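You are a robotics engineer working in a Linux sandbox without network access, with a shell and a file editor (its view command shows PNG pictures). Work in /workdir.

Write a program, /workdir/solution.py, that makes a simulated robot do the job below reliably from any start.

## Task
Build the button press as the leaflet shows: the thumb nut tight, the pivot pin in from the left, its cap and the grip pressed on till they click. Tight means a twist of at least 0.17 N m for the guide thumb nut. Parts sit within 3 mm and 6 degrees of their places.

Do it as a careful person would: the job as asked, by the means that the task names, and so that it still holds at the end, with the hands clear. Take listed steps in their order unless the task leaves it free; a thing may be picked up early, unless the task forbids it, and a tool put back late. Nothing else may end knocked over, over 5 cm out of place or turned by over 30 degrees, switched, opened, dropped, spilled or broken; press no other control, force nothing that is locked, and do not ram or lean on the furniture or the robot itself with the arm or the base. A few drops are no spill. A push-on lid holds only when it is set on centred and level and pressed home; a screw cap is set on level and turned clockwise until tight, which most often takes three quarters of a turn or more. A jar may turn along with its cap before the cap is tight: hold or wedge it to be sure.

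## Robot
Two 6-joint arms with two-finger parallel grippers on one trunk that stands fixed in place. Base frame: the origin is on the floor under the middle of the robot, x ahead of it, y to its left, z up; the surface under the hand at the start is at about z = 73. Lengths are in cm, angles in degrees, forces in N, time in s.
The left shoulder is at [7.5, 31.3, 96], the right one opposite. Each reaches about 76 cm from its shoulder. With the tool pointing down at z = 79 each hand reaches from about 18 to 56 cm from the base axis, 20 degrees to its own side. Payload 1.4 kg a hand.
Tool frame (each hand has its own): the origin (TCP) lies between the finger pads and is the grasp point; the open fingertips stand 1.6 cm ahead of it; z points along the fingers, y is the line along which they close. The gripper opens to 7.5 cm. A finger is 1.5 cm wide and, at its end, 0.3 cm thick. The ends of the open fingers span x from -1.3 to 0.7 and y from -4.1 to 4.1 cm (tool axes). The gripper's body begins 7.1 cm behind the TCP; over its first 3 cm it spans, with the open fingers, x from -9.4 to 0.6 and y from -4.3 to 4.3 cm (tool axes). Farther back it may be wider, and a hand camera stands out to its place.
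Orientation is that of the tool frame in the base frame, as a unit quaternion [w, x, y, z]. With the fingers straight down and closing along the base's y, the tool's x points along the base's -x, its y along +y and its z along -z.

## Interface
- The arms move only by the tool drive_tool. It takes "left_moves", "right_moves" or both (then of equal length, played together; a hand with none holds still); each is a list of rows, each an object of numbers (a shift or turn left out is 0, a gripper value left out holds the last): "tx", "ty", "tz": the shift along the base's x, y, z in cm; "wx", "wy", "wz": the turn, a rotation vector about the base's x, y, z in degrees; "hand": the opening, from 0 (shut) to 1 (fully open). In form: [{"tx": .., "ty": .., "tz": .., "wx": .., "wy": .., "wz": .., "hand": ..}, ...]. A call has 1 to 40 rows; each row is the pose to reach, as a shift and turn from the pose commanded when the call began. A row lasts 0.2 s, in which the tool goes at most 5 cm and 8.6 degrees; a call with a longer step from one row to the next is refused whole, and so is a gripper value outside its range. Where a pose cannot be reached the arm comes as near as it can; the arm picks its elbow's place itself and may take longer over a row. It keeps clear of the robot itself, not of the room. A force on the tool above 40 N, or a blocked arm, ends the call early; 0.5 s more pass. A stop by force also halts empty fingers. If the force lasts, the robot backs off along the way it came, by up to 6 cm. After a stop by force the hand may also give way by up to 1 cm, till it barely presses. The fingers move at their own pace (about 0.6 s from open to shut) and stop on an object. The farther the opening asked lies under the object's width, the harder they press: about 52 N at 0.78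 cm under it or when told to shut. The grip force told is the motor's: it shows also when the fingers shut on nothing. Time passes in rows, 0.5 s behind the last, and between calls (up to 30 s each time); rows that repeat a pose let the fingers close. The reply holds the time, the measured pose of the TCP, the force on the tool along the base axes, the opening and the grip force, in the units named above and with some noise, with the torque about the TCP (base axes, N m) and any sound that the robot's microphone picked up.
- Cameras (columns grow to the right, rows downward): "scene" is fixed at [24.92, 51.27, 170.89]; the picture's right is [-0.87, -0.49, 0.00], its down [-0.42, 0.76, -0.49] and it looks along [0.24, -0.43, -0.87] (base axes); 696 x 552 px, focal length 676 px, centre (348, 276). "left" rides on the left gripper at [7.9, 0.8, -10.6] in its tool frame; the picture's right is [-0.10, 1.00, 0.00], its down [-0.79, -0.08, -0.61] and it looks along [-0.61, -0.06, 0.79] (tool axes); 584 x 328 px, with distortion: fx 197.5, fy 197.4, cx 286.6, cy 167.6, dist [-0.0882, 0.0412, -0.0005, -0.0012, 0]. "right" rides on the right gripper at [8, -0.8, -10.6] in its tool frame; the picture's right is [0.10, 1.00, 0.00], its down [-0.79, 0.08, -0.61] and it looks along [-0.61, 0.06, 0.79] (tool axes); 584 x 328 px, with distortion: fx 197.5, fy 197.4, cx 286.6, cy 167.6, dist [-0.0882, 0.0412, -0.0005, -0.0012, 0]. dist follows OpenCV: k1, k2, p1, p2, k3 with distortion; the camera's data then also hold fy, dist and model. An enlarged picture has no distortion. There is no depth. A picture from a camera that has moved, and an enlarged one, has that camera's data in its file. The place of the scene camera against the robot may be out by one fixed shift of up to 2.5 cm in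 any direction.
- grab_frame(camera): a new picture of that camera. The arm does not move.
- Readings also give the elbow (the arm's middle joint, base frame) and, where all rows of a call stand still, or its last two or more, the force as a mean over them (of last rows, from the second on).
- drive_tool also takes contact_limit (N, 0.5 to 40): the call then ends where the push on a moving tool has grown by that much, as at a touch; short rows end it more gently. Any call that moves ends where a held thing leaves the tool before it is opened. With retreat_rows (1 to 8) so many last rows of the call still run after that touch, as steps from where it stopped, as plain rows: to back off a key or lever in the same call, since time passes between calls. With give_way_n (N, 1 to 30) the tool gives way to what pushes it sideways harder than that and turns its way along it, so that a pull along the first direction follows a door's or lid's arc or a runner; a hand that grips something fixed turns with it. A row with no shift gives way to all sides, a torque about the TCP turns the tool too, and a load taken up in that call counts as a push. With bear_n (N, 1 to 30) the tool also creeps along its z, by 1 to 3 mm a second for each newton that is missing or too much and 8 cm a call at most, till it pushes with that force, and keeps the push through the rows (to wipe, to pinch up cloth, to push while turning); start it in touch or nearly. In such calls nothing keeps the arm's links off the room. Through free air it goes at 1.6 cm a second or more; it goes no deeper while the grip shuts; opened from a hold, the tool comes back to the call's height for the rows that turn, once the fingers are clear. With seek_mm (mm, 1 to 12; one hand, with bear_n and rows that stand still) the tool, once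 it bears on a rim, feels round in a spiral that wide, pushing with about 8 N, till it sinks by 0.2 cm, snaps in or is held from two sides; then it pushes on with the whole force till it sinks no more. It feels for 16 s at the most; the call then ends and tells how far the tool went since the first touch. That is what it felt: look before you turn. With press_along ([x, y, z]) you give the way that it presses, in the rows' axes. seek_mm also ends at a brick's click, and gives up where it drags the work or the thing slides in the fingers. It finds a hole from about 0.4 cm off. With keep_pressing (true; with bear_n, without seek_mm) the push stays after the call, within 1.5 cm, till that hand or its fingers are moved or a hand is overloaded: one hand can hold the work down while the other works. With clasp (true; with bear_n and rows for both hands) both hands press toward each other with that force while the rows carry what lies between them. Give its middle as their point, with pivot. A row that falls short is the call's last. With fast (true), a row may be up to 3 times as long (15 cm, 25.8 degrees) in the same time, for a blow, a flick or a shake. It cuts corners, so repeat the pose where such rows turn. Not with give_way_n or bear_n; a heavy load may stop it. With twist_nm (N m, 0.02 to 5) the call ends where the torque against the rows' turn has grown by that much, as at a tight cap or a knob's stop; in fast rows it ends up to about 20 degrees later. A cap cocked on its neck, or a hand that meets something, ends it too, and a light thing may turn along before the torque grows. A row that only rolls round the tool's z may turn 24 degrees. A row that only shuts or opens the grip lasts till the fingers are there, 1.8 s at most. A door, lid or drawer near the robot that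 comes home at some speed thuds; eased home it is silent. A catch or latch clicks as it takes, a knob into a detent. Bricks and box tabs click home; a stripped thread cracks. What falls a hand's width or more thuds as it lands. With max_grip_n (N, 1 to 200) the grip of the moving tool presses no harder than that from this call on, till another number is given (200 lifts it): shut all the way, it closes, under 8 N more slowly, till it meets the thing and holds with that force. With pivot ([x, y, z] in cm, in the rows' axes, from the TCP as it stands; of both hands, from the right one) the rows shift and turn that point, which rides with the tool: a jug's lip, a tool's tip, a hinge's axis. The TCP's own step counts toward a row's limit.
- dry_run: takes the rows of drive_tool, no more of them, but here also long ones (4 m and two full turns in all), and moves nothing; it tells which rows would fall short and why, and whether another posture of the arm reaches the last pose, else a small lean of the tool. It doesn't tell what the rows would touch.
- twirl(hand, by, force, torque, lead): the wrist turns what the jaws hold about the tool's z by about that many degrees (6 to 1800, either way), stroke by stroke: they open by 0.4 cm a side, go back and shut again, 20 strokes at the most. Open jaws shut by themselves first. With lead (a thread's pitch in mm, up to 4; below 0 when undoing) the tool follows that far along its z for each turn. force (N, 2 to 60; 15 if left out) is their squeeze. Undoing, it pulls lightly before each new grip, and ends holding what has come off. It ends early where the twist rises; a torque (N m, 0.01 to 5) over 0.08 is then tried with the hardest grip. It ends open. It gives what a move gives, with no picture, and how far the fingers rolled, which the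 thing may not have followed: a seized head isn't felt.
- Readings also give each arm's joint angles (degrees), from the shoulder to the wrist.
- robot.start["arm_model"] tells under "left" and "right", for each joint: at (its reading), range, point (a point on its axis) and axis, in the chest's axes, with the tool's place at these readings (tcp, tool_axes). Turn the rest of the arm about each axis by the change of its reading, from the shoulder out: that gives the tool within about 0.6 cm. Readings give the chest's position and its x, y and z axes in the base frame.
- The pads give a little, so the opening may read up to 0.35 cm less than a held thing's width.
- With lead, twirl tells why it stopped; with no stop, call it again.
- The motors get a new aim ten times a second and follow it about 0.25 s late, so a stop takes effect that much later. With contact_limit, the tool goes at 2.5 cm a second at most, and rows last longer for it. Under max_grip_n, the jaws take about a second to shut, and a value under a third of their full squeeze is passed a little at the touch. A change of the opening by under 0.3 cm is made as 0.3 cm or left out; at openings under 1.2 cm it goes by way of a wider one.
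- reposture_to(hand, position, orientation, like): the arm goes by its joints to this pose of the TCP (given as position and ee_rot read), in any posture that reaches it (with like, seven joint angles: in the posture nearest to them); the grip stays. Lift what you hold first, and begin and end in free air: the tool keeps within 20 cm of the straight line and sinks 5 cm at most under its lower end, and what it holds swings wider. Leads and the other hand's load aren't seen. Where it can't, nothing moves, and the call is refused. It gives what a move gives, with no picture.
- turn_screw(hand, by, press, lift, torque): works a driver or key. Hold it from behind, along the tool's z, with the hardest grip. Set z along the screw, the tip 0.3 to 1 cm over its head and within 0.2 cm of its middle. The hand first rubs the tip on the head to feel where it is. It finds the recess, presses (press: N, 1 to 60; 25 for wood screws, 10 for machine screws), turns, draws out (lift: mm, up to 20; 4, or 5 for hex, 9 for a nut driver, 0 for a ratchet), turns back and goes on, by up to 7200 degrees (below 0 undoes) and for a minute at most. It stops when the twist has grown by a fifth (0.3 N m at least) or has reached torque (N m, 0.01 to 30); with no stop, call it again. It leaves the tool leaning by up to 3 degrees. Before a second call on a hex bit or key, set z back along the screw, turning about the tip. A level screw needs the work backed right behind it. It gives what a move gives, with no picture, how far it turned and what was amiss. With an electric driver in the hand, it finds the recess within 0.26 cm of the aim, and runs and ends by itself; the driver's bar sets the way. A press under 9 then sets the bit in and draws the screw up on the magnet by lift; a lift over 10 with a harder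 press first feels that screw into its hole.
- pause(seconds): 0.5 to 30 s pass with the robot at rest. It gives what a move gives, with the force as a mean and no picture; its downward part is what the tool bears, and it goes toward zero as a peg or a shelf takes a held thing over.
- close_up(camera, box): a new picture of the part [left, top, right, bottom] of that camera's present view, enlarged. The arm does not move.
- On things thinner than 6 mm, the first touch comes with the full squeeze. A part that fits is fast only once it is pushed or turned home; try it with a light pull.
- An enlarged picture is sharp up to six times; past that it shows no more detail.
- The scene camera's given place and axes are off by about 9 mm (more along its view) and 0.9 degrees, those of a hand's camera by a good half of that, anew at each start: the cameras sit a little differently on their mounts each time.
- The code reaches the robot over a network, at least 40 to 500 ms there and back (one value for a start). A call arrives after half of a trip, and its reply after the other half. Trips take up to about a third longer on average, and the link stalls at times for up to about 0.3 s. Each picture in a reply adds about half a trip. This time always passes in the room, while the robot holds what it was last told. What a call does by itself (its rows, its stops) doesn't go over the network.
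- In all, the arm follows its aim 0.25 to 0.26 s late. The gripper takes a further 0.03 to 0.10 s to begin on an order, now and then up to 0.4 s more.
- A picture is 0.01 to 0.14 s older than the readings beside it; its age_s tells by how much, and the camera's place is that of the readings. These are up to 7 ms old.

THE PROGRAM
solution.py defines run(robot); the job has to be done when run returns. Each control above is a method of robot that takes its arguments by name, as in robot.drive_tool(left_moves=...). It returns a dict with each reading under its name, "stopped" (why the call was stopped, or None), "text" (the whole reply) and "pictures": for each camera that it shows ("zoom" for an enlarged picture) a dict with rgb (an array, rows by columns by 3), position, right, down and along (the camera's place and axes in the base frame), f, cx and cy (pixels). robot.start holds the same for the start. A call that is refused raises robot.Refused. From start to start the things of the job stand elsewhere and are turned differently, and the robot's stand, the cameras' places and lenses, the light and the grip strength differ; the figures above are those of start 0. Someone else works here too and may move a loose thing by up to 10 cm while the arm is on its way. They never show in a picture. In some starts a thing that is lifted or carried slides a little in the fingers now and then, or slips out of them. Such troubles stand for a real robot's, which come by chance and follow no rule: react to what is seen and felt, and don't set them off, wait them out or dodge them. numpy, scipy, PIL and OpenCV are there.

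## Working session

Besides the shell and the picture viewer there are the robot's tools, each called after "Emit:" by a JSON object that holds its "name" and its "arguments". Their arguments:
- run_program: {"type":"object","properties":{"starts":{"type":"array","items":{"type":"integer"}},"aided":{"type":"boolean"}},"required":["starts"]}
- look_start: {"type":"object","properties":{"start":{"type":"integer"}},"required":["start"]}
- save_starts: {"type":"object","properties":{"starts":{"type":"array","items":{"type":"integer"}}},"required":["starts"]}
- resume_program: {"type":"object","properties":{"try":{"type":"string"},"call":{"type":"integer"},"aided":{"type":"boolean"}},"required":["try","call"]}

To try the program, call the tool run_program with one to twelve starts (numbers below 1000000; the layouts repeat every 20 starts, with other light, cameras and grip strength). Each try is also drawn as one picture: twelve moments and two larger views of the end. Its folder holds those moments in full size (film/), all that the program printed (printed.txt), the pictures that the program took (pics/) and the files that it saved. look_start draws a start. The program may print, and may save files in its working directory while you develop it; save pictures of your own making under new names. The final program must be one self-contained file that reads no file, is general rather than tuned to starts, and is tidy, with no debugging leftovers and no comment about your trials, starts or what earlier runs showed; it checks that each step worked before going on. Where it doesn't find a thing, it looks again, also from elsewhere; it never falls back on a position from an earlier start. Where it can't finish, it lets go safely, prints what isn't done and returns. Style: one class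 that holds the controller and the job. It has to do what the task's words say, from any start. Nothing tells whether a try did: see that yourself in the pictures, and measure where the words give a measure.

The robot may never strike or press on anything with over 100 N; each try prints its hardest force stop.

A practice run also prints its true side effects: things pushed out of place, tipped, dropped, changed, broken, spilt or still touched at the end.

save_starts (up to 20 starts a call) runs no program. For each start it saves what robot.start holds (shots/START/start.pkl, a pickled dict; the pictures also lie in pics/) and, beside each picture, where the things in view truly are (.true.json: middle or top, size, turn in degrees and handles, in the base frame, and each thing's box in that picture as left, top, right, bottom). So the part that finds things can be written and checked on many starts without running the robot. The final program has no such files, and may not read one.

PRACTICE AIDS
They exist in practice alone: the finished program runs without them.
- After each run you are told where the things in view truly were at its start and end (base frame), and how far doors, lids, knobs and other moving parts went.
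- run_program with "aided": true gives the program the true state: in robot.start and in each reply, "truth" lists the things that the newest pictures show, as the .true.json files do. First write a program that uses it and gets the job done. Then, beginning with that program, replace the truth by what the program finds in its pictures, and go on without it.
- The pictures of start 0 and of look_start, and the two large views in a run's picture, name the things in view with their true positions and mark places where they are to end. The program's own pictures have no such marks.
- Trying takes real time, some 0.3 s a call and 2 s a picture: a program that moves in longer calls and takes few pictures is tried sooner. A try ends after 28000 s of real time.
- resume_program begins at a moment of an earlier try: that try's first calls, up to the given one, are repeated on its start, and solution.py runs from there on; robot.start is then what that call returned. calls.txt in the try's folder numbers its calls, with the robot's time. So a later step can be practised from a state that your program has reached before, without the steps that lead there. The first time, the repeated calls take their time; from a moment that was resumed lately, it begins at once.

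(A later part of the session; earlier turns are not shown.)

```bash
cd /workdir; cat src/e_find.py
```

```text
    # ------------------------------------------------------------ finding things

    def overviews(self, near=None):
        """Whole views of the table: the scene camera's first, then the hands' of what has been seen the least."""
        area = WORK_AREA + Z
        unseen = np.ones(len(area)) if near is None else np.exp(-np.linalg.norm(area - near, axis=1) / 12)
        view = self.look('scene')
        for _ in range(8):
            yield view
            solids = self.cover(view['name'], [*self.loose, *([] if view['name'] == 'scene' else ['arms'])])['solids']
            unseen = unseen * np.where(self.open_to(view, area, solids), .03, 1)
            solids, choices = self.cover('scene', [*self.loose, *self.seated, 'arms'])['solids'], []
            for point in self.random.choice(area, 14, p=unseen / unseen.sum()):
                hand = 'left' if point[1] > self.random.normal() * 12 else 'right'
                for q in self.viewpoints(hand, point, (28, 42), 300, ['arm'])[:6]:
                    guess = dict(self.lens_of(hand), camera=forward(hand, q) @ self.mount(hand))
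                    choices.append((unseen @ self.open_to(guess, area, solids), hand, q))
            if choices:
                _, hand, q = max(choices, key=lambda choice: choice[0])
                self.clear_of(hand, q)
                self.travel(hand, q, FULL_GAP)
                view = self.look(hand)

    def lens_of(self, name):
        lens = self.lens[name]
        return dict(name=name, f=lens['f'], centre=np.array([lens['cx'], lens['cy']]), size=np.array(lens['rgb'].shape[1::-1]))

    @staticmethod
    def open_to(view, points, solids):
        """Which points a view shows well."""
        eye = view['camera'][:3, 3]
        good = in_view(view, points, 25) & (np.linalg.norm(points - eye, axis=1) < view['f'] / 4.2)
        if view['name'] in SIDE:
            good &= project(view, points)[:, 1] < .62 * view['size'][1]
        good[good] = ~hidden(points[good], eye, solids, 1.5)
        return good

    def patches(self, view, tint, height):
        """The middles of the largest patches of a tint that a view shows, taken to be that high over the table."""
        mask = cv2.morphologyEx(np.uint8(tints(view['rgb'], view['white'])[tint]), cv2.MORPH_OPEN, np.ones((5, 5)))
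        _, _, stats, middles = cv2.connectedComponentsWithStats(mask)
        points = on_level(view, middles[1 + np.argsort(-stats[1:, 4])], self.level() + height)
        return points[on_table(points)]

    def spot_frame(self, view):
        """The frame's pose as a view shows it and a closer view of it, or None."""
        view = self.covered(view, 'frame', *self.seated)
        for centre in self.patches(view, 'green', 9)[:2]:
            poses = pose(turn(2, np.arange(0, 360, 8)), centre - 9 * Z) @ shift(-1.5, -5.5, 0)
            match = search(FRAME_SHAPE, poses, view, 5, trust_of(1, 1, .1, .5, .5, 6), (0, 4, 8), True, tries=8)
            near = self.covered(self.look(view['name'], apply(match.pose, (1, 4, 10)), 18), 'frame', *self.seated)
            match = search(FRAME_SHAPE, [match.pose], near, 1, trust_of(1, 1, .3, 1, 1, 4), (0, 4, 8), True, 3)
            if match.score > LIKELY and match.count > 200:
                return match.pose, near

    def find_frame(self):
        for view in self.overviews():
            T, near = self.spot_frame(view) or (None, None)
            if T is None:
                continue
            if self.frame_anchor is None:
                self.frame_anchor = pose(turn(2, heading(T[:3, 0])), [*T[:2, 3], TABLE])
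            else:
                self.unsettle_frame(2, 5, T)
            if self.see_frame(near, 2.):
                return
        raise Trouble('the frame is nowhere to be seen')

    def fixtures_in(self, view):
        """The large things beyond the work that a view shows, such as the leaflet's stand, as tall boxes."""
        xs, ys = np.arange(58., 96), np.arange(-84., 84)
        grid = np.stack([*np.meshgrid(xs, ys), np.full((len(ys), len(xs)), self.level())], -1)
        busy = cv2.remap(clutter(view, .5 * scale_of(view)), np.float32(project(view, grid)), None, cv2.INTER_LINEAR) > BUSY
        busy &= ~hidden(grid.reshape(-1, 3), view['camera'][:3, 3], self.cover(view['name'])['solids'], 2.).reshape(busy.shape)
        busy = cv2.morphologyEx(np.uint8(busy), cv2.MORPH_CLOSE, np.ones((3, 3)))
        _, labels, stats, _ = cv2.connectedComponentsWithStats(cv2.morphologyEx(busy, cv2.MORPH_OPEN, np.ones((4, 4))))
        strips = ((stats[:, 4] > 70)[labels] & (labels > 0)).reshape(-1, 6, len(xs)).any(1)
        fronts = grey_opening(np.where(strips.any(1), xs[strips.argmax(1)], 120), 3)
        return [box_of((x - 1, 130), (y - 1.5, y + 6.5), (TABLE, TABLE + 27)) for x, y in zip(fronts, ys[::6]) if x < 120]

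    def hints(self, view, near):
        """Points at which a view shows something small that is not known yet: the plainest first, or the nearest to a point."""
        view, scale = self.covered(view, *([] if near is None else ['frame'])), scale_of(view)
        busy = clutter(view, .7 * scale)
        peaks = np.argwhere((busy == cv2.dilate(busy, np.ones((int(2.5 * scale) | 1,) * 2))) & (busy > BUSY))
        points = on_level(view, peaks[:, ::-1], self.level() + 1)
        depth = -distance(points, self.fixtures_in(view))
        rank = -busy[tuple(peaks.T)] if near is None else np.linalg.norm(points - near, axis=1) / 100
        order = np.argsort((depth > 0) + rank)
        sharp = np.linalg.norm(points - view['camera'][:3, 3], axis=1) < view['f'] / 3.6
        points = points[order][(on_table(points, 0 if near is None else 6) & (depth < 4) & sharp)[order]]
        return points[~hidden(points, view['camera'][:3, 3], view['cover']['solids'], .5)]

    def ground(self, view, point):
        """The height of what a thing rests on where a view shows the point."""
        for x, y, (_, top) in (PLATE, WOOD):
            local = apply(inverse(self.frame()), on_level(view, project(view, point), self.level() + top + 1))
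            if x[0] < local[0] < x[1] and y[0] < local[1] < y[1]:
                return self.level() + top
        return self.level()

    def match_at(self, name, view, point, rests):
        """The worth and the pose of the best match of a part that rests in one of these ways where a view shows the point."""
        part, middle, fits = PARTS[name], middle_of(name), []
        for rest in rests:
            centre = on_level(view, project(view, point), apply(rest, middle)[2])
            yaws = [0] if is_round(name, rest) else np.arange(0, 180 if name == 'block' else 360, 12 - size_of(name) // 3)
            poses = shift(centre * [1, 1, 0]) @ pose(turn(2, yaws)) @ rest
            trust = level_trust(rest, 1, .01 if len(yaws) == 1 else 8)
            match = search(part.shape, poses, view, .5 * size_of(name) + 1, trust, middle, True, 3, 3 if len(yaws) == 1 else 6)
            matches = [match] + [search(part.shape, [swung(match.pose, core_of(name).mean(0), half + a) for a in (0, -4, 4)], view,
                                        1.5, trust, middle, True) for half in (0, 180) if len(yaws) > 1 and match.score > .3]
            for match in matches:
                whole = len(outline(part.shape, match.pose, dict(view, cover=NOTHING), -999)) * (.5 if name in IN_BLOCK else .8)
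                fits.append((self.worth(name, match, view) * min(1, match.count / max(whole, 1)), levelled(rest, match.pose)))
        return max(fits, key=lambda found: found[0])

    def worth(self, name, match, view):
        """A match's score, less if its colour is wrong or it sticks in the frame."""
        tint = tint_share(view, apply(match.pose, core_of(name)), TINT.get(name, 'grey'))
        inside = distance(apply(match.pose, [box.pose[:3, 3] for box in PARTS[name].boxes] + [(0, -15, 1)] * (name == 'lever')),
                          boxes_at(self.frame(), FRAME_BOXES)).min() < 0
        return match.score * min(1, tint / .6, match.count / 40, 1 - .5 * inside)

    def identify(self, camera, points, rests, on_frame=False):
        """Looks closely at points and takes note of the things there; rests tells how each that is sought may rest."""
        eye, found = self.camera(camera)[:3, 3], []
        for point in points:
            sure = {name: T for name, (worth, T) in self.sort_out(found).items() if worth > SURE}
            if len(sure) == len(rests):
                break
            if any(hidden(point[None], eye, moved(T, PARTS[name].shape)['solids'], .6)[0] for name, T in sure.items()):
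                continue
            near = self.covered(self.look(camera, point, 12 if {'lever', 'block'} & set(rests) - set(sure) else 8))
            column, row = project(near, point).astype(int)
            reach = int(3.5 * near['f'] / np.linalg.norm(point - eye))
            shown = tints(near['rgb'][max(row - reach, 0):row + reach, max(column - reach, 0):column + reach], near['white'])
            ground = shift(0, 0, self.ground(near, point) if on_frame else self.level())
            found += [(*self.match_at(name, near, point, ground @ rests[name]), name) for name in rests
                      if shown[TINT.get(name, 'grey')].sum() > .02 * reach ** 2]
        for name, (worth, self.loose[name]) in self.sort_out(found).items():
            if name != 'block' and (on_frame or camera in SIDE or worth < .5):
                self.unsure.append(name)
                self.faint.add(name)

    def sort_out(self, found):
        """Of matches (worth, pose, name), the best likely one of each thing such that no two overlap."""
        chosen, taken = {}, [box for name, T in self.loose.items() if name != 'block' for box in boxes_at(T, PARTS[name].boxes)]
        for worth, T, name in sorted(found, key=lambda entry: -entry[0] * size_of(entry[2]) ** .15):
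            refuted = any(other == name and np.linalg.norm(point - T[:3, 3]) < 1.5 for other, point in self.refuted)
            if worth > LIKELY and name not in chosen and not refuted and T[0, 3] > 25 and distance(apply(T, core_of(name)), taken).min() > .1:
                chosen[name] = worth, T
                taken += boxes_at(T, PARTS[name].boxes)
        return chosen

    def missing(self):
        known = [*self.loose, *self.seated, *(name for name, _ in self.held.values())]
        return [name for name in PARTS if name not in known]

    def seek(self, view, near=None):
        """Takes note of the missing things that a view shows: as they are laid out, or lying in any way near a point."""
        camera, eye = view['name'], view['camera'][:3, 3]
        if 'block' in self.missing():
            points = self.patches(view, 'yellow', 2)
            points = points[~hidden(points, eye, self.cover(camera)['solids'], .5)]
            self.identify(camera, points[:5], dict(block=RESTS['block'][:1]))
        standing = {name: [shift(0, 0, rise)] for name, rise in IN_BLOCK.items() if name in self.missing()}
        if standing and 'block' in self.loose:
            holes = apply(self.loose['block'], BLOCK_HOLES)
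            self.identify(camera, holes[in_view(view, holes)], standing)
        rests = {name: RESTS[name][:1 if near is None else None] for name in self.missing()
                 if name != 'block' and (near is not None or name not in IN_BLOCK)}
        if rests:
            self.identify(camera, self.hints(view, near)[:20 + 3 * len(rests)], rests, near is not None)

    def shows(self, view, name):
        """Whether a loose thing's place is open to a view."""
        points = apply(self.loose[name], core_of(name))
        points = points[points[:, 2] >= np.median(points[:, 2])]
        solids = self.cover(view['name'], [name, 'block', *IN_BLOCK])['solids']
        return (in_view(view, points, 10) & ~hidden(points, view['camera'][:3, 3], solids, .8)).mean() > .8

    def glance(self, view):
        """Checks the loose things that a view shows, and forgets those that are gone."""
        for name in [name for name in self.loose if self.shows(view, name)]:
            T = self.loose[name]
            seen = self.see_loose(name, T, self.look(view['name'], apply(T, middle_of(name)), 3 + .6 * size_of(name)), 1.5)
            if seen is not None:
                self.loose[name] = levelled(T, seen)
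            elif name not in self.faint:
                self.forget(name)

    def forget(self, name):
        """Takes note that a thing is not where it was."""
        self.last_seen = apply(self.place_of(name), middle_of(name))
        self.held = {hand: load for hand, load in self.held.items() if load[0] != name}
        for places in (self.loose, self.seated):
            places.pop(name, None)

    def check_frame(self):
        """Makes sure of the frame's place, and finds it anew if it has been moved."""
        if not self.see_frame(self.look('scene', apply(self.frame(), (1, 4, 10)), 18), 1.):
            self.find_frame()

    def survey(self):
        """Makes sure of the places of the frame and of all loose things."""
        for hand in SIDE:
            self.park(hand)
        self.check_frame()
        self.glance(self.look('scene'))
        self.refuted = []
        for near in [self.last_seen] if self.last_seen is not None else [None, WORK_AREA.mean(0)]:
            for view in self.overviews(near) if self.missing() else ():
                self.seek(view, near)
                while self.unsure:
                    self.inspect_loose(self.unsure.pop(), near is not None)
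                if not self.missing():
                    break
        if self.missing():
            raise Trouble(f'the {self.missing()[0]} is nowhere to be seen')

    def view_from_near(self, point, marks, without=()):
        """Puts a hand where its camera sees a point, and most marks, obliquely from near; returns the hand."""
        solids, choices = self.cover('scene', [*without, 'arms'])['solids'], []
        for hand in SIDE:
            for q in self.viewpoints(hand, point, (17, 32), 700, ['arm'])[:50]:
                eye = (forward(hand, q) @ self.mount(hand))[:3, 3]
                cost = 4 * hidden(marks, eye, solids, .4).mean() + abs(angle(eye - point, Z) - 50) / 50 + np.linalg.norm(eye - point) / 20
                choices.append((cost + np.abs(q - self.joints(hand)).max() / 200 + self.random.random() / 5, hand, q))
        if not choices:
            raise Trouble('there is no room to look from near')
        _, hand, q = min(choices, key=lambda choice: choice[0])
        self.clear_of(hand, q)
        self.travel(hand, q, FULL_GAP)
        return hand

    def inspect_loose(self, name, any_way):
        """Makes sure from near that a part is there, and which way up it lies."""
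        T = self.loose[name]
        point = apply(T, middle_of(name))
        hand = self.view_from_near(point, apply(T, core_of(name))[-32:], [name, 'block'])
        view = self.covered(self.look(hand, point, 3.5 + .6 * size_of(name)), name)
        rests = list(shift(0, 0, self.ground(view, point)) @ RESTS[name]) if any_way else []
        worth, self.loose[name] = self.match_at(name, view, point, rests + [shift(point * [-1, -1, 0]) @ T] * (not any_way or name in IN_BLOCK))
        if worth < LIKELY:
            self.refuted.append((name, T[:3, 3]))
            del self.loose[name]
```

```bash
cd /workdir; cat src/f_parts.py
```

```text
    # ------------------------------------------------------------ planning grasps

    def costs(self, hand, name, T, grasps, seating, slack=0.):
        """For each grasp: the cost of taking the part at T or of leaving it there; infinite where it can't be done."""
        part = PARTS[name]
        if seating:
            rises = [T @ shift(0, 0, RELEASE.get(name, 0.)), T @ shift(0, 0, part.depth + .5)]
        else:
            rises = [T, shift(0, 0, LIFT.get(name, 1.5)) @ T]
        tools = np.array([rises[0] @ grasps, rises[1] @ grasps, rises[0] @ grasps @ shift(0, 0, -2 if seating else -4)])
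        q, spare = self.reach(hand, tools)
        spare = spare.min(0) + 3 * slack
        cost = np.where(spare > (3 if seating else 5), 2 * np.clip(1 - spare / 16, 0, 1) ** 2 + np.abs(q[0, ..., 4]) / 300, np.inf)
        if not seating:
            cost[np.abs(tools[0, ..., 2, 1]) > .1 + slack] = np.inf
        boxes = self.obstacles(hand, [name, 'arm'])
        for stage, gap in enumerate(part.width + np.array([1, 0, 1] if seating else [2, 0, 2])):
            left = np.isfinite(cost)
            if left.any():
                share = self.room(hand, q[stage][left], gap, boxes)[0]
                cost[left] += np.where(share > -slack, 1.5 * (1 - np.minimum(share, 1)) ** 2, np.inf)
        return cost

    def options(self, hand, name, T, seating=False, kinds=slice(None)):
        """The least cost of each kind of grasp at T, and the grasp that has it."""
        grasps = GRASPS[name][kinds]
        cost = self.costs(hand, name, T, grasps, seating)
        best = np.arange(len(grasps)), cost.argmin(1)
        return cost[best], grasps[best]

    @staticmethod
    def liking(name):
        return np.abs(np.repeat(TILTS, len(GRASPS[name]) // len(TILTS)) - TILT.get(name, 25)) / 60

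    def seating_costs(self, hand, name):
        return self.options(hand, name, self.frame() @ PARTS[name].seat, True)[0] + self.liking(name)

    def spots(self, name, keep_off=(), any_way=False):
        """Free places on the table where a part may be set down, each as the part's pose, and the room around them."""
        grid = np.array([(x, y, self.level()) for x in range(33, 62, 3) for y in range(-58, 41, 3)], float)
        boxes = self.obstacles('left', [name, 'arm'])[1:] + list(keep_off)
        rests = [pose(turn(2, heading(self.frame()[:3, 0]) + a)) @ rest for rest in RESTS[name][:None if any_way else 1]
                 for a in ([0] if is_round(name, rest) else REST_TURNS.get(name, range(0, 360, 45)))]
        places = np.array([shift(grid) @ rest for rest in rests]).reshape(-1, 4, 4)
        points = apply(places, corners_of(PARTS[name].boxes))
        free = np.minimum(distance(points, boxes).min(1), 3 + points[..., 0].min(1) - TABLE_FRONT)
        return places[free > 3.5], free[free > 3.5]

    def plan(self, name, hands=SIDE, detour=DETOUR, keep_off=None):
        """The first leg of the best way to a part's seat: hand, grasp, and a place to set it down on the way or None.

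        With keep_off, the part is only to be moved to a handy place outside those boxes."""
        takes = {hand: self.options(hand, name, self.loose[name]) for hand in SIDE}
        seats = {hand: self.seating_costs(hand, name) if keep_off is None else self.liking(name) for hand in hands}
        plans = [((takes[hand][0] + seat).min(), hand, takes[hand][1][(takes[hand][0] + seat).argmin()], None)
                 for hand, seat in seats.items() if keep_off is None] + [(np.inf,)]
        least = detour + min(cost.min() for cost, _ in takes.values()) + min(seat.min() for seat in seats.values())
        for any_way in (False, True):
            places, free = self.spots(name, keep_off or (), any_way)
            ranks = self.reach_hints(name, places, takes, seats) - free / 9 + self.random.random(len(free))
            for tried, place in enumerate(places[np.argsort(ranks)][:40]):
                if min(plan[0] for plan in plans) < least + .7 + .1 * tried:
                    break
                onward = min(self.leg(hand, name, place, seat)[0] for hand, seat in seats.items())
                for hand, (take, grasps) in takes.items() if np.isfinite(onward) else ():
                    cost, kind, grasp = self.leg(hand, name, place, take)
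                    plans.append((detour + cost + onward, hand, grasps[kind], place @ grasp @ inverse(grasps[kind])))
            best = min(plans, key=lambda plan: plan[0])
            if np.isfinite(best[0]):
                return best[1:]
        if keep_off is None:
            return self.plan(name, SIDE, 0, ())
        raise Trouble(f'there is no way to take the {name}')

    def leg(self, hand, name, place, other_end):
        """The best grasp at a place on the table, given what each kind of grasp costs at the leg's other end."""
        kinds = np.argsort(other_end)[:10]
        kinds = kinds[np.isfinite(other_end[kinds])]
        if not len(kinds):
            return np.inf, 0, np.eye(4)
        cost, grasps = self.options(hand, name, place, False, kinds)
        best = (cost + other_end[kinds]).argmin()
        return cost[best] + other_end[kinds[best]], kinds[best], grasps[best]

    def reach_hints(self, name, places, takes, seats):
        """A quick guess, by reach alone, of what a detour by each place costs."""
        total = 0
        for ends in ({hand: take[0] for hand, take in takes.items()}, seats):
            hints = []
            for hand, cost in ends.items():
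                kinds = np.argsort(cost)[:6]
                tools = places[:, None, None] @ GRASPS[name][kinds, ::2]
                spare = np.where(np.abs(tools[..., 2, 1]) < .2, self.reach(hand, tools)[1], -99).max(2)
                hints.append((np.minimum(cost[kinds], 50) + np.clip(2 - spare / 10, 0, 9) ** 2).min(1))
            total = total + np.min(hints, 0)
        return total

    # ------------------------------------------------------------ taking a part

    def see_loose(self, name, T, view, reach, rises=(0,)):
        """A loose part's pose as a view shows it within reach of T, or None."""
        middle, upright, view = middle_of(name), is_round(name, T), self.covered(view, name)
        guesses = [shift(0, 0, rise) @ swung(T, middle, a) for a in ((0,) if upright or reach < 1 else (0, -8, 8)) for rise in rises]
        match = search(PARTS[name].shape, guesses, view, reach, level_trust(T, 1, .01 if upright else 8), middle, True, tries=3 + len(guesses))
        return match.pose if self.worth(name, match, view) > .33 else None

    def see_held(self, hand, camera=None):
        """Corrects the estimates from a view of the part in a hand, by default that of its own camera."""
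        name, camera = self.held[hand][0], camera or hand
        part, T = PARTS[name], self.load(hand)
        ends = apply(T, [(0, 0, 0), np.array(part.hold) + Z])
        view = self.covered(self.look(camera, ends.mean(0), 1.8 + np.linalg.norm(ends[1] - ends[0]) / 2), name)
        pinch, closing, best = apply(T, np.array(part.hold) + .7 * Z), self.tool(hand)[:3, 1], None
        for turns, cm, degrees in (([0], .2, 2.5), ([0, -7, 7, -15, 15, -25, 25], .5, 4)):
            trust = np.linalg.inv(self.slip(hand, cm, degrees) + np.diag([.1, .1, .1, .3, .3, .3]) ** 2)
            guesses = pose(rotation(np.outer(turns, closing)), pinch) @ shift(-pinch) @ T
            match = search(part.shape, guesses, view, 2.5 * cm, trust, part.hold, tries=3 + len(turns))
            if match.count > 25 and match.score > (.3 if best is None else best.score + .04):
                best = match
            if match.score > .42 or camera != hand:
                break
        if best is None:
            return False
        measured = inverse(view['camera']) @ best.pose
        sight = inverse(measured)[:3, 3]
        floor = np.diag([.02, .02, .02, .3, .3, .3]) ** 2
        floor[:3, :3] += np.outer(sight, sight) * .013 ** 2
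        floor[3:, 3:] += np.eye(3) - np.outer(unit(sight), unit(sight))
        for _ in range(2):
            if self.learn(lambda state: inverse(self.camera(camera, state)) @ self.load(hand, state), measured, best.information, floor):
                return True
            if best.score < .4:
                break
            self.unsettle_load(hand, .5, 10)
        return False

    def clear_of(self, hand, q):
        """Parks the other arm if it is near that posture of this one."""
        if self.room(hand, q, FULL_GAP, self.arm_boxes(OTHER[hand]))[1] < 3.5:
            self.park(OTHER[hand])

    def take(self, hand, name, grasp):
        """Takes a loose part; returns False if it is not where it was thought to be."""
        part, place = PARTS[name], self.loose[name]
        gap = part.width + 2
        q = self.reach(hand, place @ grasp @ shift(0, 0, -4))[0]
        self.clear_of(hand, q)
        self.travel(hand, q, gap)
        for back, reach, rises in ((1.8, 2., (0, -.5, .5)), (0, .6, (0,))):
            view = self.look(hand, apply(place, middle_of(name)), 1.5 + back / 2 + size_of(name) / 2)
            seen = self.see_loose(name, place, view, reach, rises)
            if seen is None and back:
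                self.forget(name)
                return False
            place = place if seen is None else seen
            self.loose[name] = levelled(self.loose[name], place)
            T = place @ grasp
            if self.reach(hand, T)[1] < 0:
                return False
            self.slide(hand, T @ shift(0, 0, -back), 1.)
            self.settle(hand, T @ shift(0, 0, -back), (0, 0, 1), within=.25 if back else .12, tries=3)
        self.set_gap(hand, 0, max_grip_n=SQUEEZE.get(name, 200))
        if not -.45 < self.gap[hand] - part.width < .25:
            self.set_gap(hand, gap)
            return False
        del self.loose[name]
        self.note_load(hand, name, place)
        self.slide(hand, shift(0, 0, LIFT.get(name, 1.5) + .5) @ self.tool(hand), .6, free=False)
        self.check_load(hand)
        self.see_held(hand)
        return True

    def fitting(self, hand, T, seating):
        """The pose T, turned about the part's axis so that it suits the present grasp; None if no turn does."""
        name = self.held[hand][0]
        spins = pose(turn(2, np.arange(-180, 180, 5.) if PARTS[name].spins is None else [0]))
        cost = self.costs(hand, name, T, spins @ inverse(self.in_hand(hand)), seating, .7)
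        return T @ spins[cost.argmin()] if np.isfinite(cost.min()) else None

    def carry(self, hand, T):
        """Takes the held part to a pose in free air."""
        q = self.reach(hand, T @ inverse(self.in_hand(hand)))[0]
        self.clear_of(hand, q)
        self.travel(hand, q)
        self.check_load(hand)
        self.unsettle_load(hand, .06, .7)

    def let_go(self, hand):
        """Takes the load off the arm and opens the fingers; returns where the part is left."""
        name = self.held[hand][0]
        T = self.load(hand)
        self.follow(hand, self.joints(hand)[None], free=False)
        self.set_gap(hand, PARTS[name].width + 1.2)
        del self.held[hand]
        return T

    def set_down(self, hand, place=None, keep_off=()):
        """Sets the held part down at a place on the table, or else at the nearest free one."""
        name = self.held[hand][0]
        places = self.spots(name, keep_off, True)[0]
        near = self.place_of(name) if place is None else place
        laid_out = np.abs(places[:, 2, 2] - RESTS[name][0][2, 2]) < .1
        places = places[np.argsort(np.linalg.norm(places[:, :3, 3] - near[:3, 3], axis=1) - 25 * laid_out)][:300]
        fits = (self.fitting(hand, T, False) for T in ([] if place is None else [place]) + list(places))
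        place = next((T for T in fits if T is not None), None)
        if place is None:
            raise Trouble(f'no place to set the {name} down')
        self.carry(hand, shift(0, 0, 1.5) @ place)
        self.see_held(hand)
        tools = shift(np.outer([1.1, .7, .4, .1, -.1, -.3, -.3, -.3], Z)) @ place @ inverse(self.in_hand(hand))
        self.push(hand, tools, (0, 0, 0), np.outer([0, 0, 0, .5, 1, 1.5, 2, 2], -Z))
        self.loose[name] = levelled(place, self.let_go(hand))
        self.faint.discard(name)
        self.slide(hand, self.tool(hand) @ shift(0, 0, -3), .8)

    def fetch(self, name, hands=SIDE):
        """Gets a part into a hand that can seat it; returns the hand and the seat, turned to suit the grasp."""
        detour = DETOUR
        for _ in range(7):
            hand, grasp, place = self.plan(name, hands, detour)
            if not self.take(hand, name, grasp):
                self.survey()
                continue
            seat = self.fitting(hand, self.frame() @ PARTS[name].seat, True) if place is None else None
            if seat is not None:
                return hand, inverse(self.frame()) @ seat
            self.set_down(hand, place)
            detour *= 2
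        raise Trouble(f'the {name} could not be taken')

    # ------------------------------------------------------------ bringing a part to its seat

    def over_seat(self, hand, seat, height):
        """The tool pose that has the held part that high over a seat (given in the frame's axes)."""
        return self.frame() @ seat @ shift(np.multiply.outer(height, Z)) @ inverse(self.in_hand(hand))

    def off_seat(self, hand, seat):
        """The held part's shift and turn from a seat, in the seat's axes."""
        return between(self.frame() @ seat, self.load(hand))

    def sight(self, hand, seat, height):
        """Looks at the frame and at the held part, with both hands' cameras where the other one has them in view."""
        self.check_load(hand)
        point, helper = apply(self.frame() @ seat, (0, 0, height)), OTHER[hand]
        seen = self.see_frame(self.look(hand, point, 12 if self.held[hand][0] == 'lever' else 7))
        self.see_held(hand)
        ray = apply(inverse(self.camera(helper)), point)
        if np.abs(ray[:2]).max() < .8 * ray[2] < 30 and self.see_frame(self.look(helper, point, 8)):
            self.see_held(hand, helper)
        elif not seen and not self.see_frame(self.look(hand, point, 12), 3):
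            raise Lost('frame')

    def approach(self, hand, seat, height):
        """Carries the held part over its seat and has the other hand watch."""
        part = PARTS[self.held[hand][0]]
        self.carry(hand, self.frame() @ seat @ shift(0, 0, height + 1))
        marks = apply(self.frame() @ seat, [(0, 0, height + rise) for rise in (.2, .6, 1.1, .8 + part.hold[2] / 2)])
        self.watch(hand, marks[1], marks)

    def align(self, hand, seat, height, within, looks=2):
        """Brings the held part over a seat by sight."""
        for _ in range(looks):
            self.sight(hand, seat, height)
            off = self.off_seat(hand, seat) - [0, 0, height, 0, 0, 0]
            T = self.over_seat(hand, seat, height)
            if self.reach(hand, T)[1] < -1:
                raise Trouble(f'the {hand} hand cannot reach the place of the {self.held[hand][0]}')
            far = np.linalg.norm(off[:3]) > .5 or np.linalg.norm(off[3:]) > 3
            if far:
                self.slide(hand, T, .5)
            self.settle(hand, T, self.in_hand(hand)[:3, 3], (self.frame() @ seat)[:3, 2], within)
            if not far:
                return

    def stroke(self, hand, seat, keys):
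        """Moves the held part by keys of: rows, shift and turn from the seat, and force, all in the seat's axes."""
        keys = np.array([np.r_[0, self.off_seat(hand, seat), 0, 0, 0], *keys], float)
        marks = np.cumsum(keys[:, 0])
        rows = np.array([np.interp(np.arange(1, marks[-1] + 1), marks, column) for column in keys.T[1:]]).T
        T, P = self.frame() @ seat, self.in_hand(hand)
        self.push(hand, nudge(T, rows[:, :6]) @ inverse(P), P[:3, 3], rows[:, 6:] @ T[:3, :3].T)
        self.check_load(hand)
        self.unsettle_load(hand, .04, .7)
        return self.off_seat(hand, seat)

    def leanings(self, hand, seat, height):
        """Directions across the seat in which there is room to lean the held part, the surest first."""
        name = self.held[hand][0]
        ahead = heading(inverse(self.in_hand(hand))[:3, 2])
        ways = turn(2, ahead + np.array([90, -90] if name == 'lever' else [90, -90, 180, 135, -135, 0]))[..., 0]
        leans = np.c_[0 * ways + height * Z, np.cross(Z, ways) * ENTRY[name][1]]
        q, spare = self.reach(hand, nudge(self.frame() @ seat, leans) @ inverse(self.in_hand(hand)))
        share = np.minimum(self.room(hand, q, self.gap[hand], self.obstacles(hand))[0], spare / 4)
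        return ways[np.argsort(-np.minimum(share, .3), kind='stable')[:max(2, (share > 0).sum())]]

    def lean_in(self, hand, seat, mouth, way):
        """Leaning, the held part dips into its seat's mouth, is pushed against the wall and comes upright."""
        back, lean = ENTRY[self.held[hand][0]]
        self.stroke(hand, seat, [np.r_[rows, (mouth + height) * Z - way * back * behind, np.cross(Z, way) * lean * share, way * push - press * Z]
                                 for rows, behind, height, share, push, press in [
                                     (3, 1, .5, 1, 0, 0), (4, 1, 0, 1, 0, 3), (1, 1, 0, 1, 0, 4), (4, 0, -.1, 1, 1.8, 4),
                                     (1, 0, -.1, 1, 1.8, 4), (6, 0, -.1, -.2, 1, 4), (2, 0, -.2, 0, 0, 3)]])

    def rock(self, hand, seat, newtons=4., twist=0.):
        """Wobbles the held part about its leading end while it is pushed along its seat's axis."""
        height = self.off_seat(hand, seat)[2] - .1
        keys = [np.r_[1, 0, 0, height, 2.5 * np.cos(a), 2.5 * np.sin(a), twist * np.sin(a / 2), 0, 0, -newtons]
                for a in np.arange(12) * np.pi / 3]
        return self.stroke(hand, seat, keys + [np.r_[2, 0, 0, height, 0, 0, 0, 0, 0, -newtons]])

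    def enter(self, hand, seat, mouth, tries=9):
        """Feels the held part into its seat's mouth: straight at first, and leaning if that fails."""
        name = self.held[hand][0]
        deep = mouth - ENTERED.get(name, .4)
        for attempt in range(tries):
            self.align(hand, seat, mouth + .3, .06)
            if attempt and attempt % 2 == 0:
                ways = self.leanings(hand, seat, mouth)
                self.lean_in(hand, seat, mouth, ways[(attempt // 2 - 1) % len(ways)])
            else:
                aim, axis = seat @ shift(self.random.normal(size=3) * [.1, .1, 0] * (attempt > 1)), (self.frame() @ seat)[:3, 2]
                self.correct(hand, self.over_seat(hand, aim, mouth - .15), self.in_hand(hand)[:3, 3], axis, force=-axis)
            off = self.off_seat(hand, seat)
            for least in (-.2, .1, .2):
                if deep < off[2] < mouth - least and np.hypot(*off[:2]) < .6:
                    off = self.rock(hand, seat, twist=3 * (name == 'guide'))
            if off[2] <= deep and np.hypot(*off[:2]) < .45:
                return
            self.slide(hand, self.over_seat(hand, seat @ shift(off[:3] * [1, 1, 0]), mouth + .7), .4, free=False)
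        raise Trouble(f'the {name} does not go in')

    def lower(self, hand, seat, height, tries=3, newtons=3., twist=0.):
        """Pushes the held part along its seat's axis, rocking it where it sticks; tells whether it got to the height."""
        for attempt in range(tries):
            off = self.rock(hand, seat, newtons + attempt, twist) if attempt else self.off_seat(hand, seat)
            key = np.r_[off[:2] * .5, height, 0, 0, 0, 0, 0, -newtons]
            if off[2] > height + .12:
                off = self.stroke(hand, seat, [np.r_[3 + int(1.5 * (off[2] - height)), key], np.r_[2, key]])
            if off[2] < height + .15:
                break
        return off[2] < height + .3

    # ------------------------------------------------------------ pressing a part home with both hands

    def strength(self, hand, q, way):
        """The force with which a hand can push that way before its aim leads it too far."""
        lead = give(hand, q, PINCH, 30 * way)
        return 30 * MOST_LEAD / np.abs(lead).max() if self.spare_angle(hand, q + lead) > -1 else 0.

    def grasp_worth(self, hand, grasps, gap, without, way=None, enough=20):
        """For tool poses in the frame's axes: how well the hand gets there and pushes that way; 0 where it can't."""
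        q, spare = self.reach(hand, np.array([self.frame() @ grasps @ shift(0, 0, -back) for back in (0, 2.5)]))
        able, worth = np.flatnonzero((spare.min(0) > 3) & (np.abs(q[0, :, 4]) < 72)), np.zeros(len(grasps))
        for i, room in zip(able, self.room(hand, q[:, able], gap, self.obstacles(hand, without))[0].min(0) if len(able) else ()):
            if room > -.1:
                force = enough if way is None else min(self.strength(hand, q[0, i], way), enough)
                worth[i] = force + 6 * min(room, 1) + min(spare[:, i].min(), 12) / 4 + self.random.random()
        return worth

    @staticmethod
    def best_of(worths, grasps):
        hand = max(worths, key=lambda hand: worths[hand].max())
        if worths[hand].max() < 15:
            raise Trouble('no hand can take hold of the press')
        return hand, grasps[worths[hand].argmax()]

    def go_over(self, hand, grasp, gap, back, alone=True):
        """Brings a hand to back cm short of a tool pose in the frame's axes, and looks at the frame from there."""
        q = self.reach(hand, self.frame() @ grasp @ shift(0, 0, -back))[0]
        if alone:
            self.clear_of(hand, q)
        self.travel(hand, q, gap)
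        point = apply(self.frame() @ grasp, PINCH)
        if not self.see_frame(self.look(hand, point, 10), .5) and not self.see_frame(self.look(hand, point, 20), 2.):
            self.check_frame()

    def close_on(self, hand, grasp, width):
        self.slide(hand, self.frame() @ grasp, .7)
        self.settle(hand, self.frame() @ grasp, PINCH, within=.1)
        self.set_gap(hand, 0, max_grip_n=200)
        if abs(self.gap[hand] - width) > .5:
            raise Trouble(f'the {hand} hand did not get hold')

    def brace(self, hand, name, way, enough):
        """Closes a hand on a seated part, in a posture from which it can push that way."""
        part = PARTS[name]
        grasps = part.seat @ GRASPS[name].reshape(-1, 4, 4)
        grasp = self.best_of({hand: self.grasp_worth(hand, grasps, part.width + 1.2, [name], way, enough)}, grasps)[1]
        self.go_over(hand, grasp, part.width + 1.4, 2.5, False)
        self.close_on(hand, grasp, part.width)

    def press(self, hand, way, helper, counter, share, levels):
        """One hand pushes ever harder, and the other with a share of that the counter way; tells whether it snapped."""
        starts = {arm: self.tool(arm) for arm in SIDE}
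        most = self.strength(helper, self.joints(helper), counter)
        self.heard = ''
        for level in levels:
            forces = level * np.array([.2, .45, .7, .9, 1, 1, 1, .75, .5, .25, 0, 0])
            holds = np.clip(share(np.maximum(forces, np.roll(forces, -1) * (forces > 0))), 0, most)
            self.drive({hand: self.pushing(hand, starts[hand], PINCH, np.outer(forces, way)),
                        helper: self.pushing(helper, starts[helper], PINCH, np.outer(holds, counter))})
            if self.snapped() or max(np.linalg.norm((self.tool(arm) - starts[arm])[:3, 3]) for arm in SIDE) > 2.5:
                break
        return self.snapped()

    def snapped(self):
        return 'snap' in self.heard or 'click' in self.heard
```

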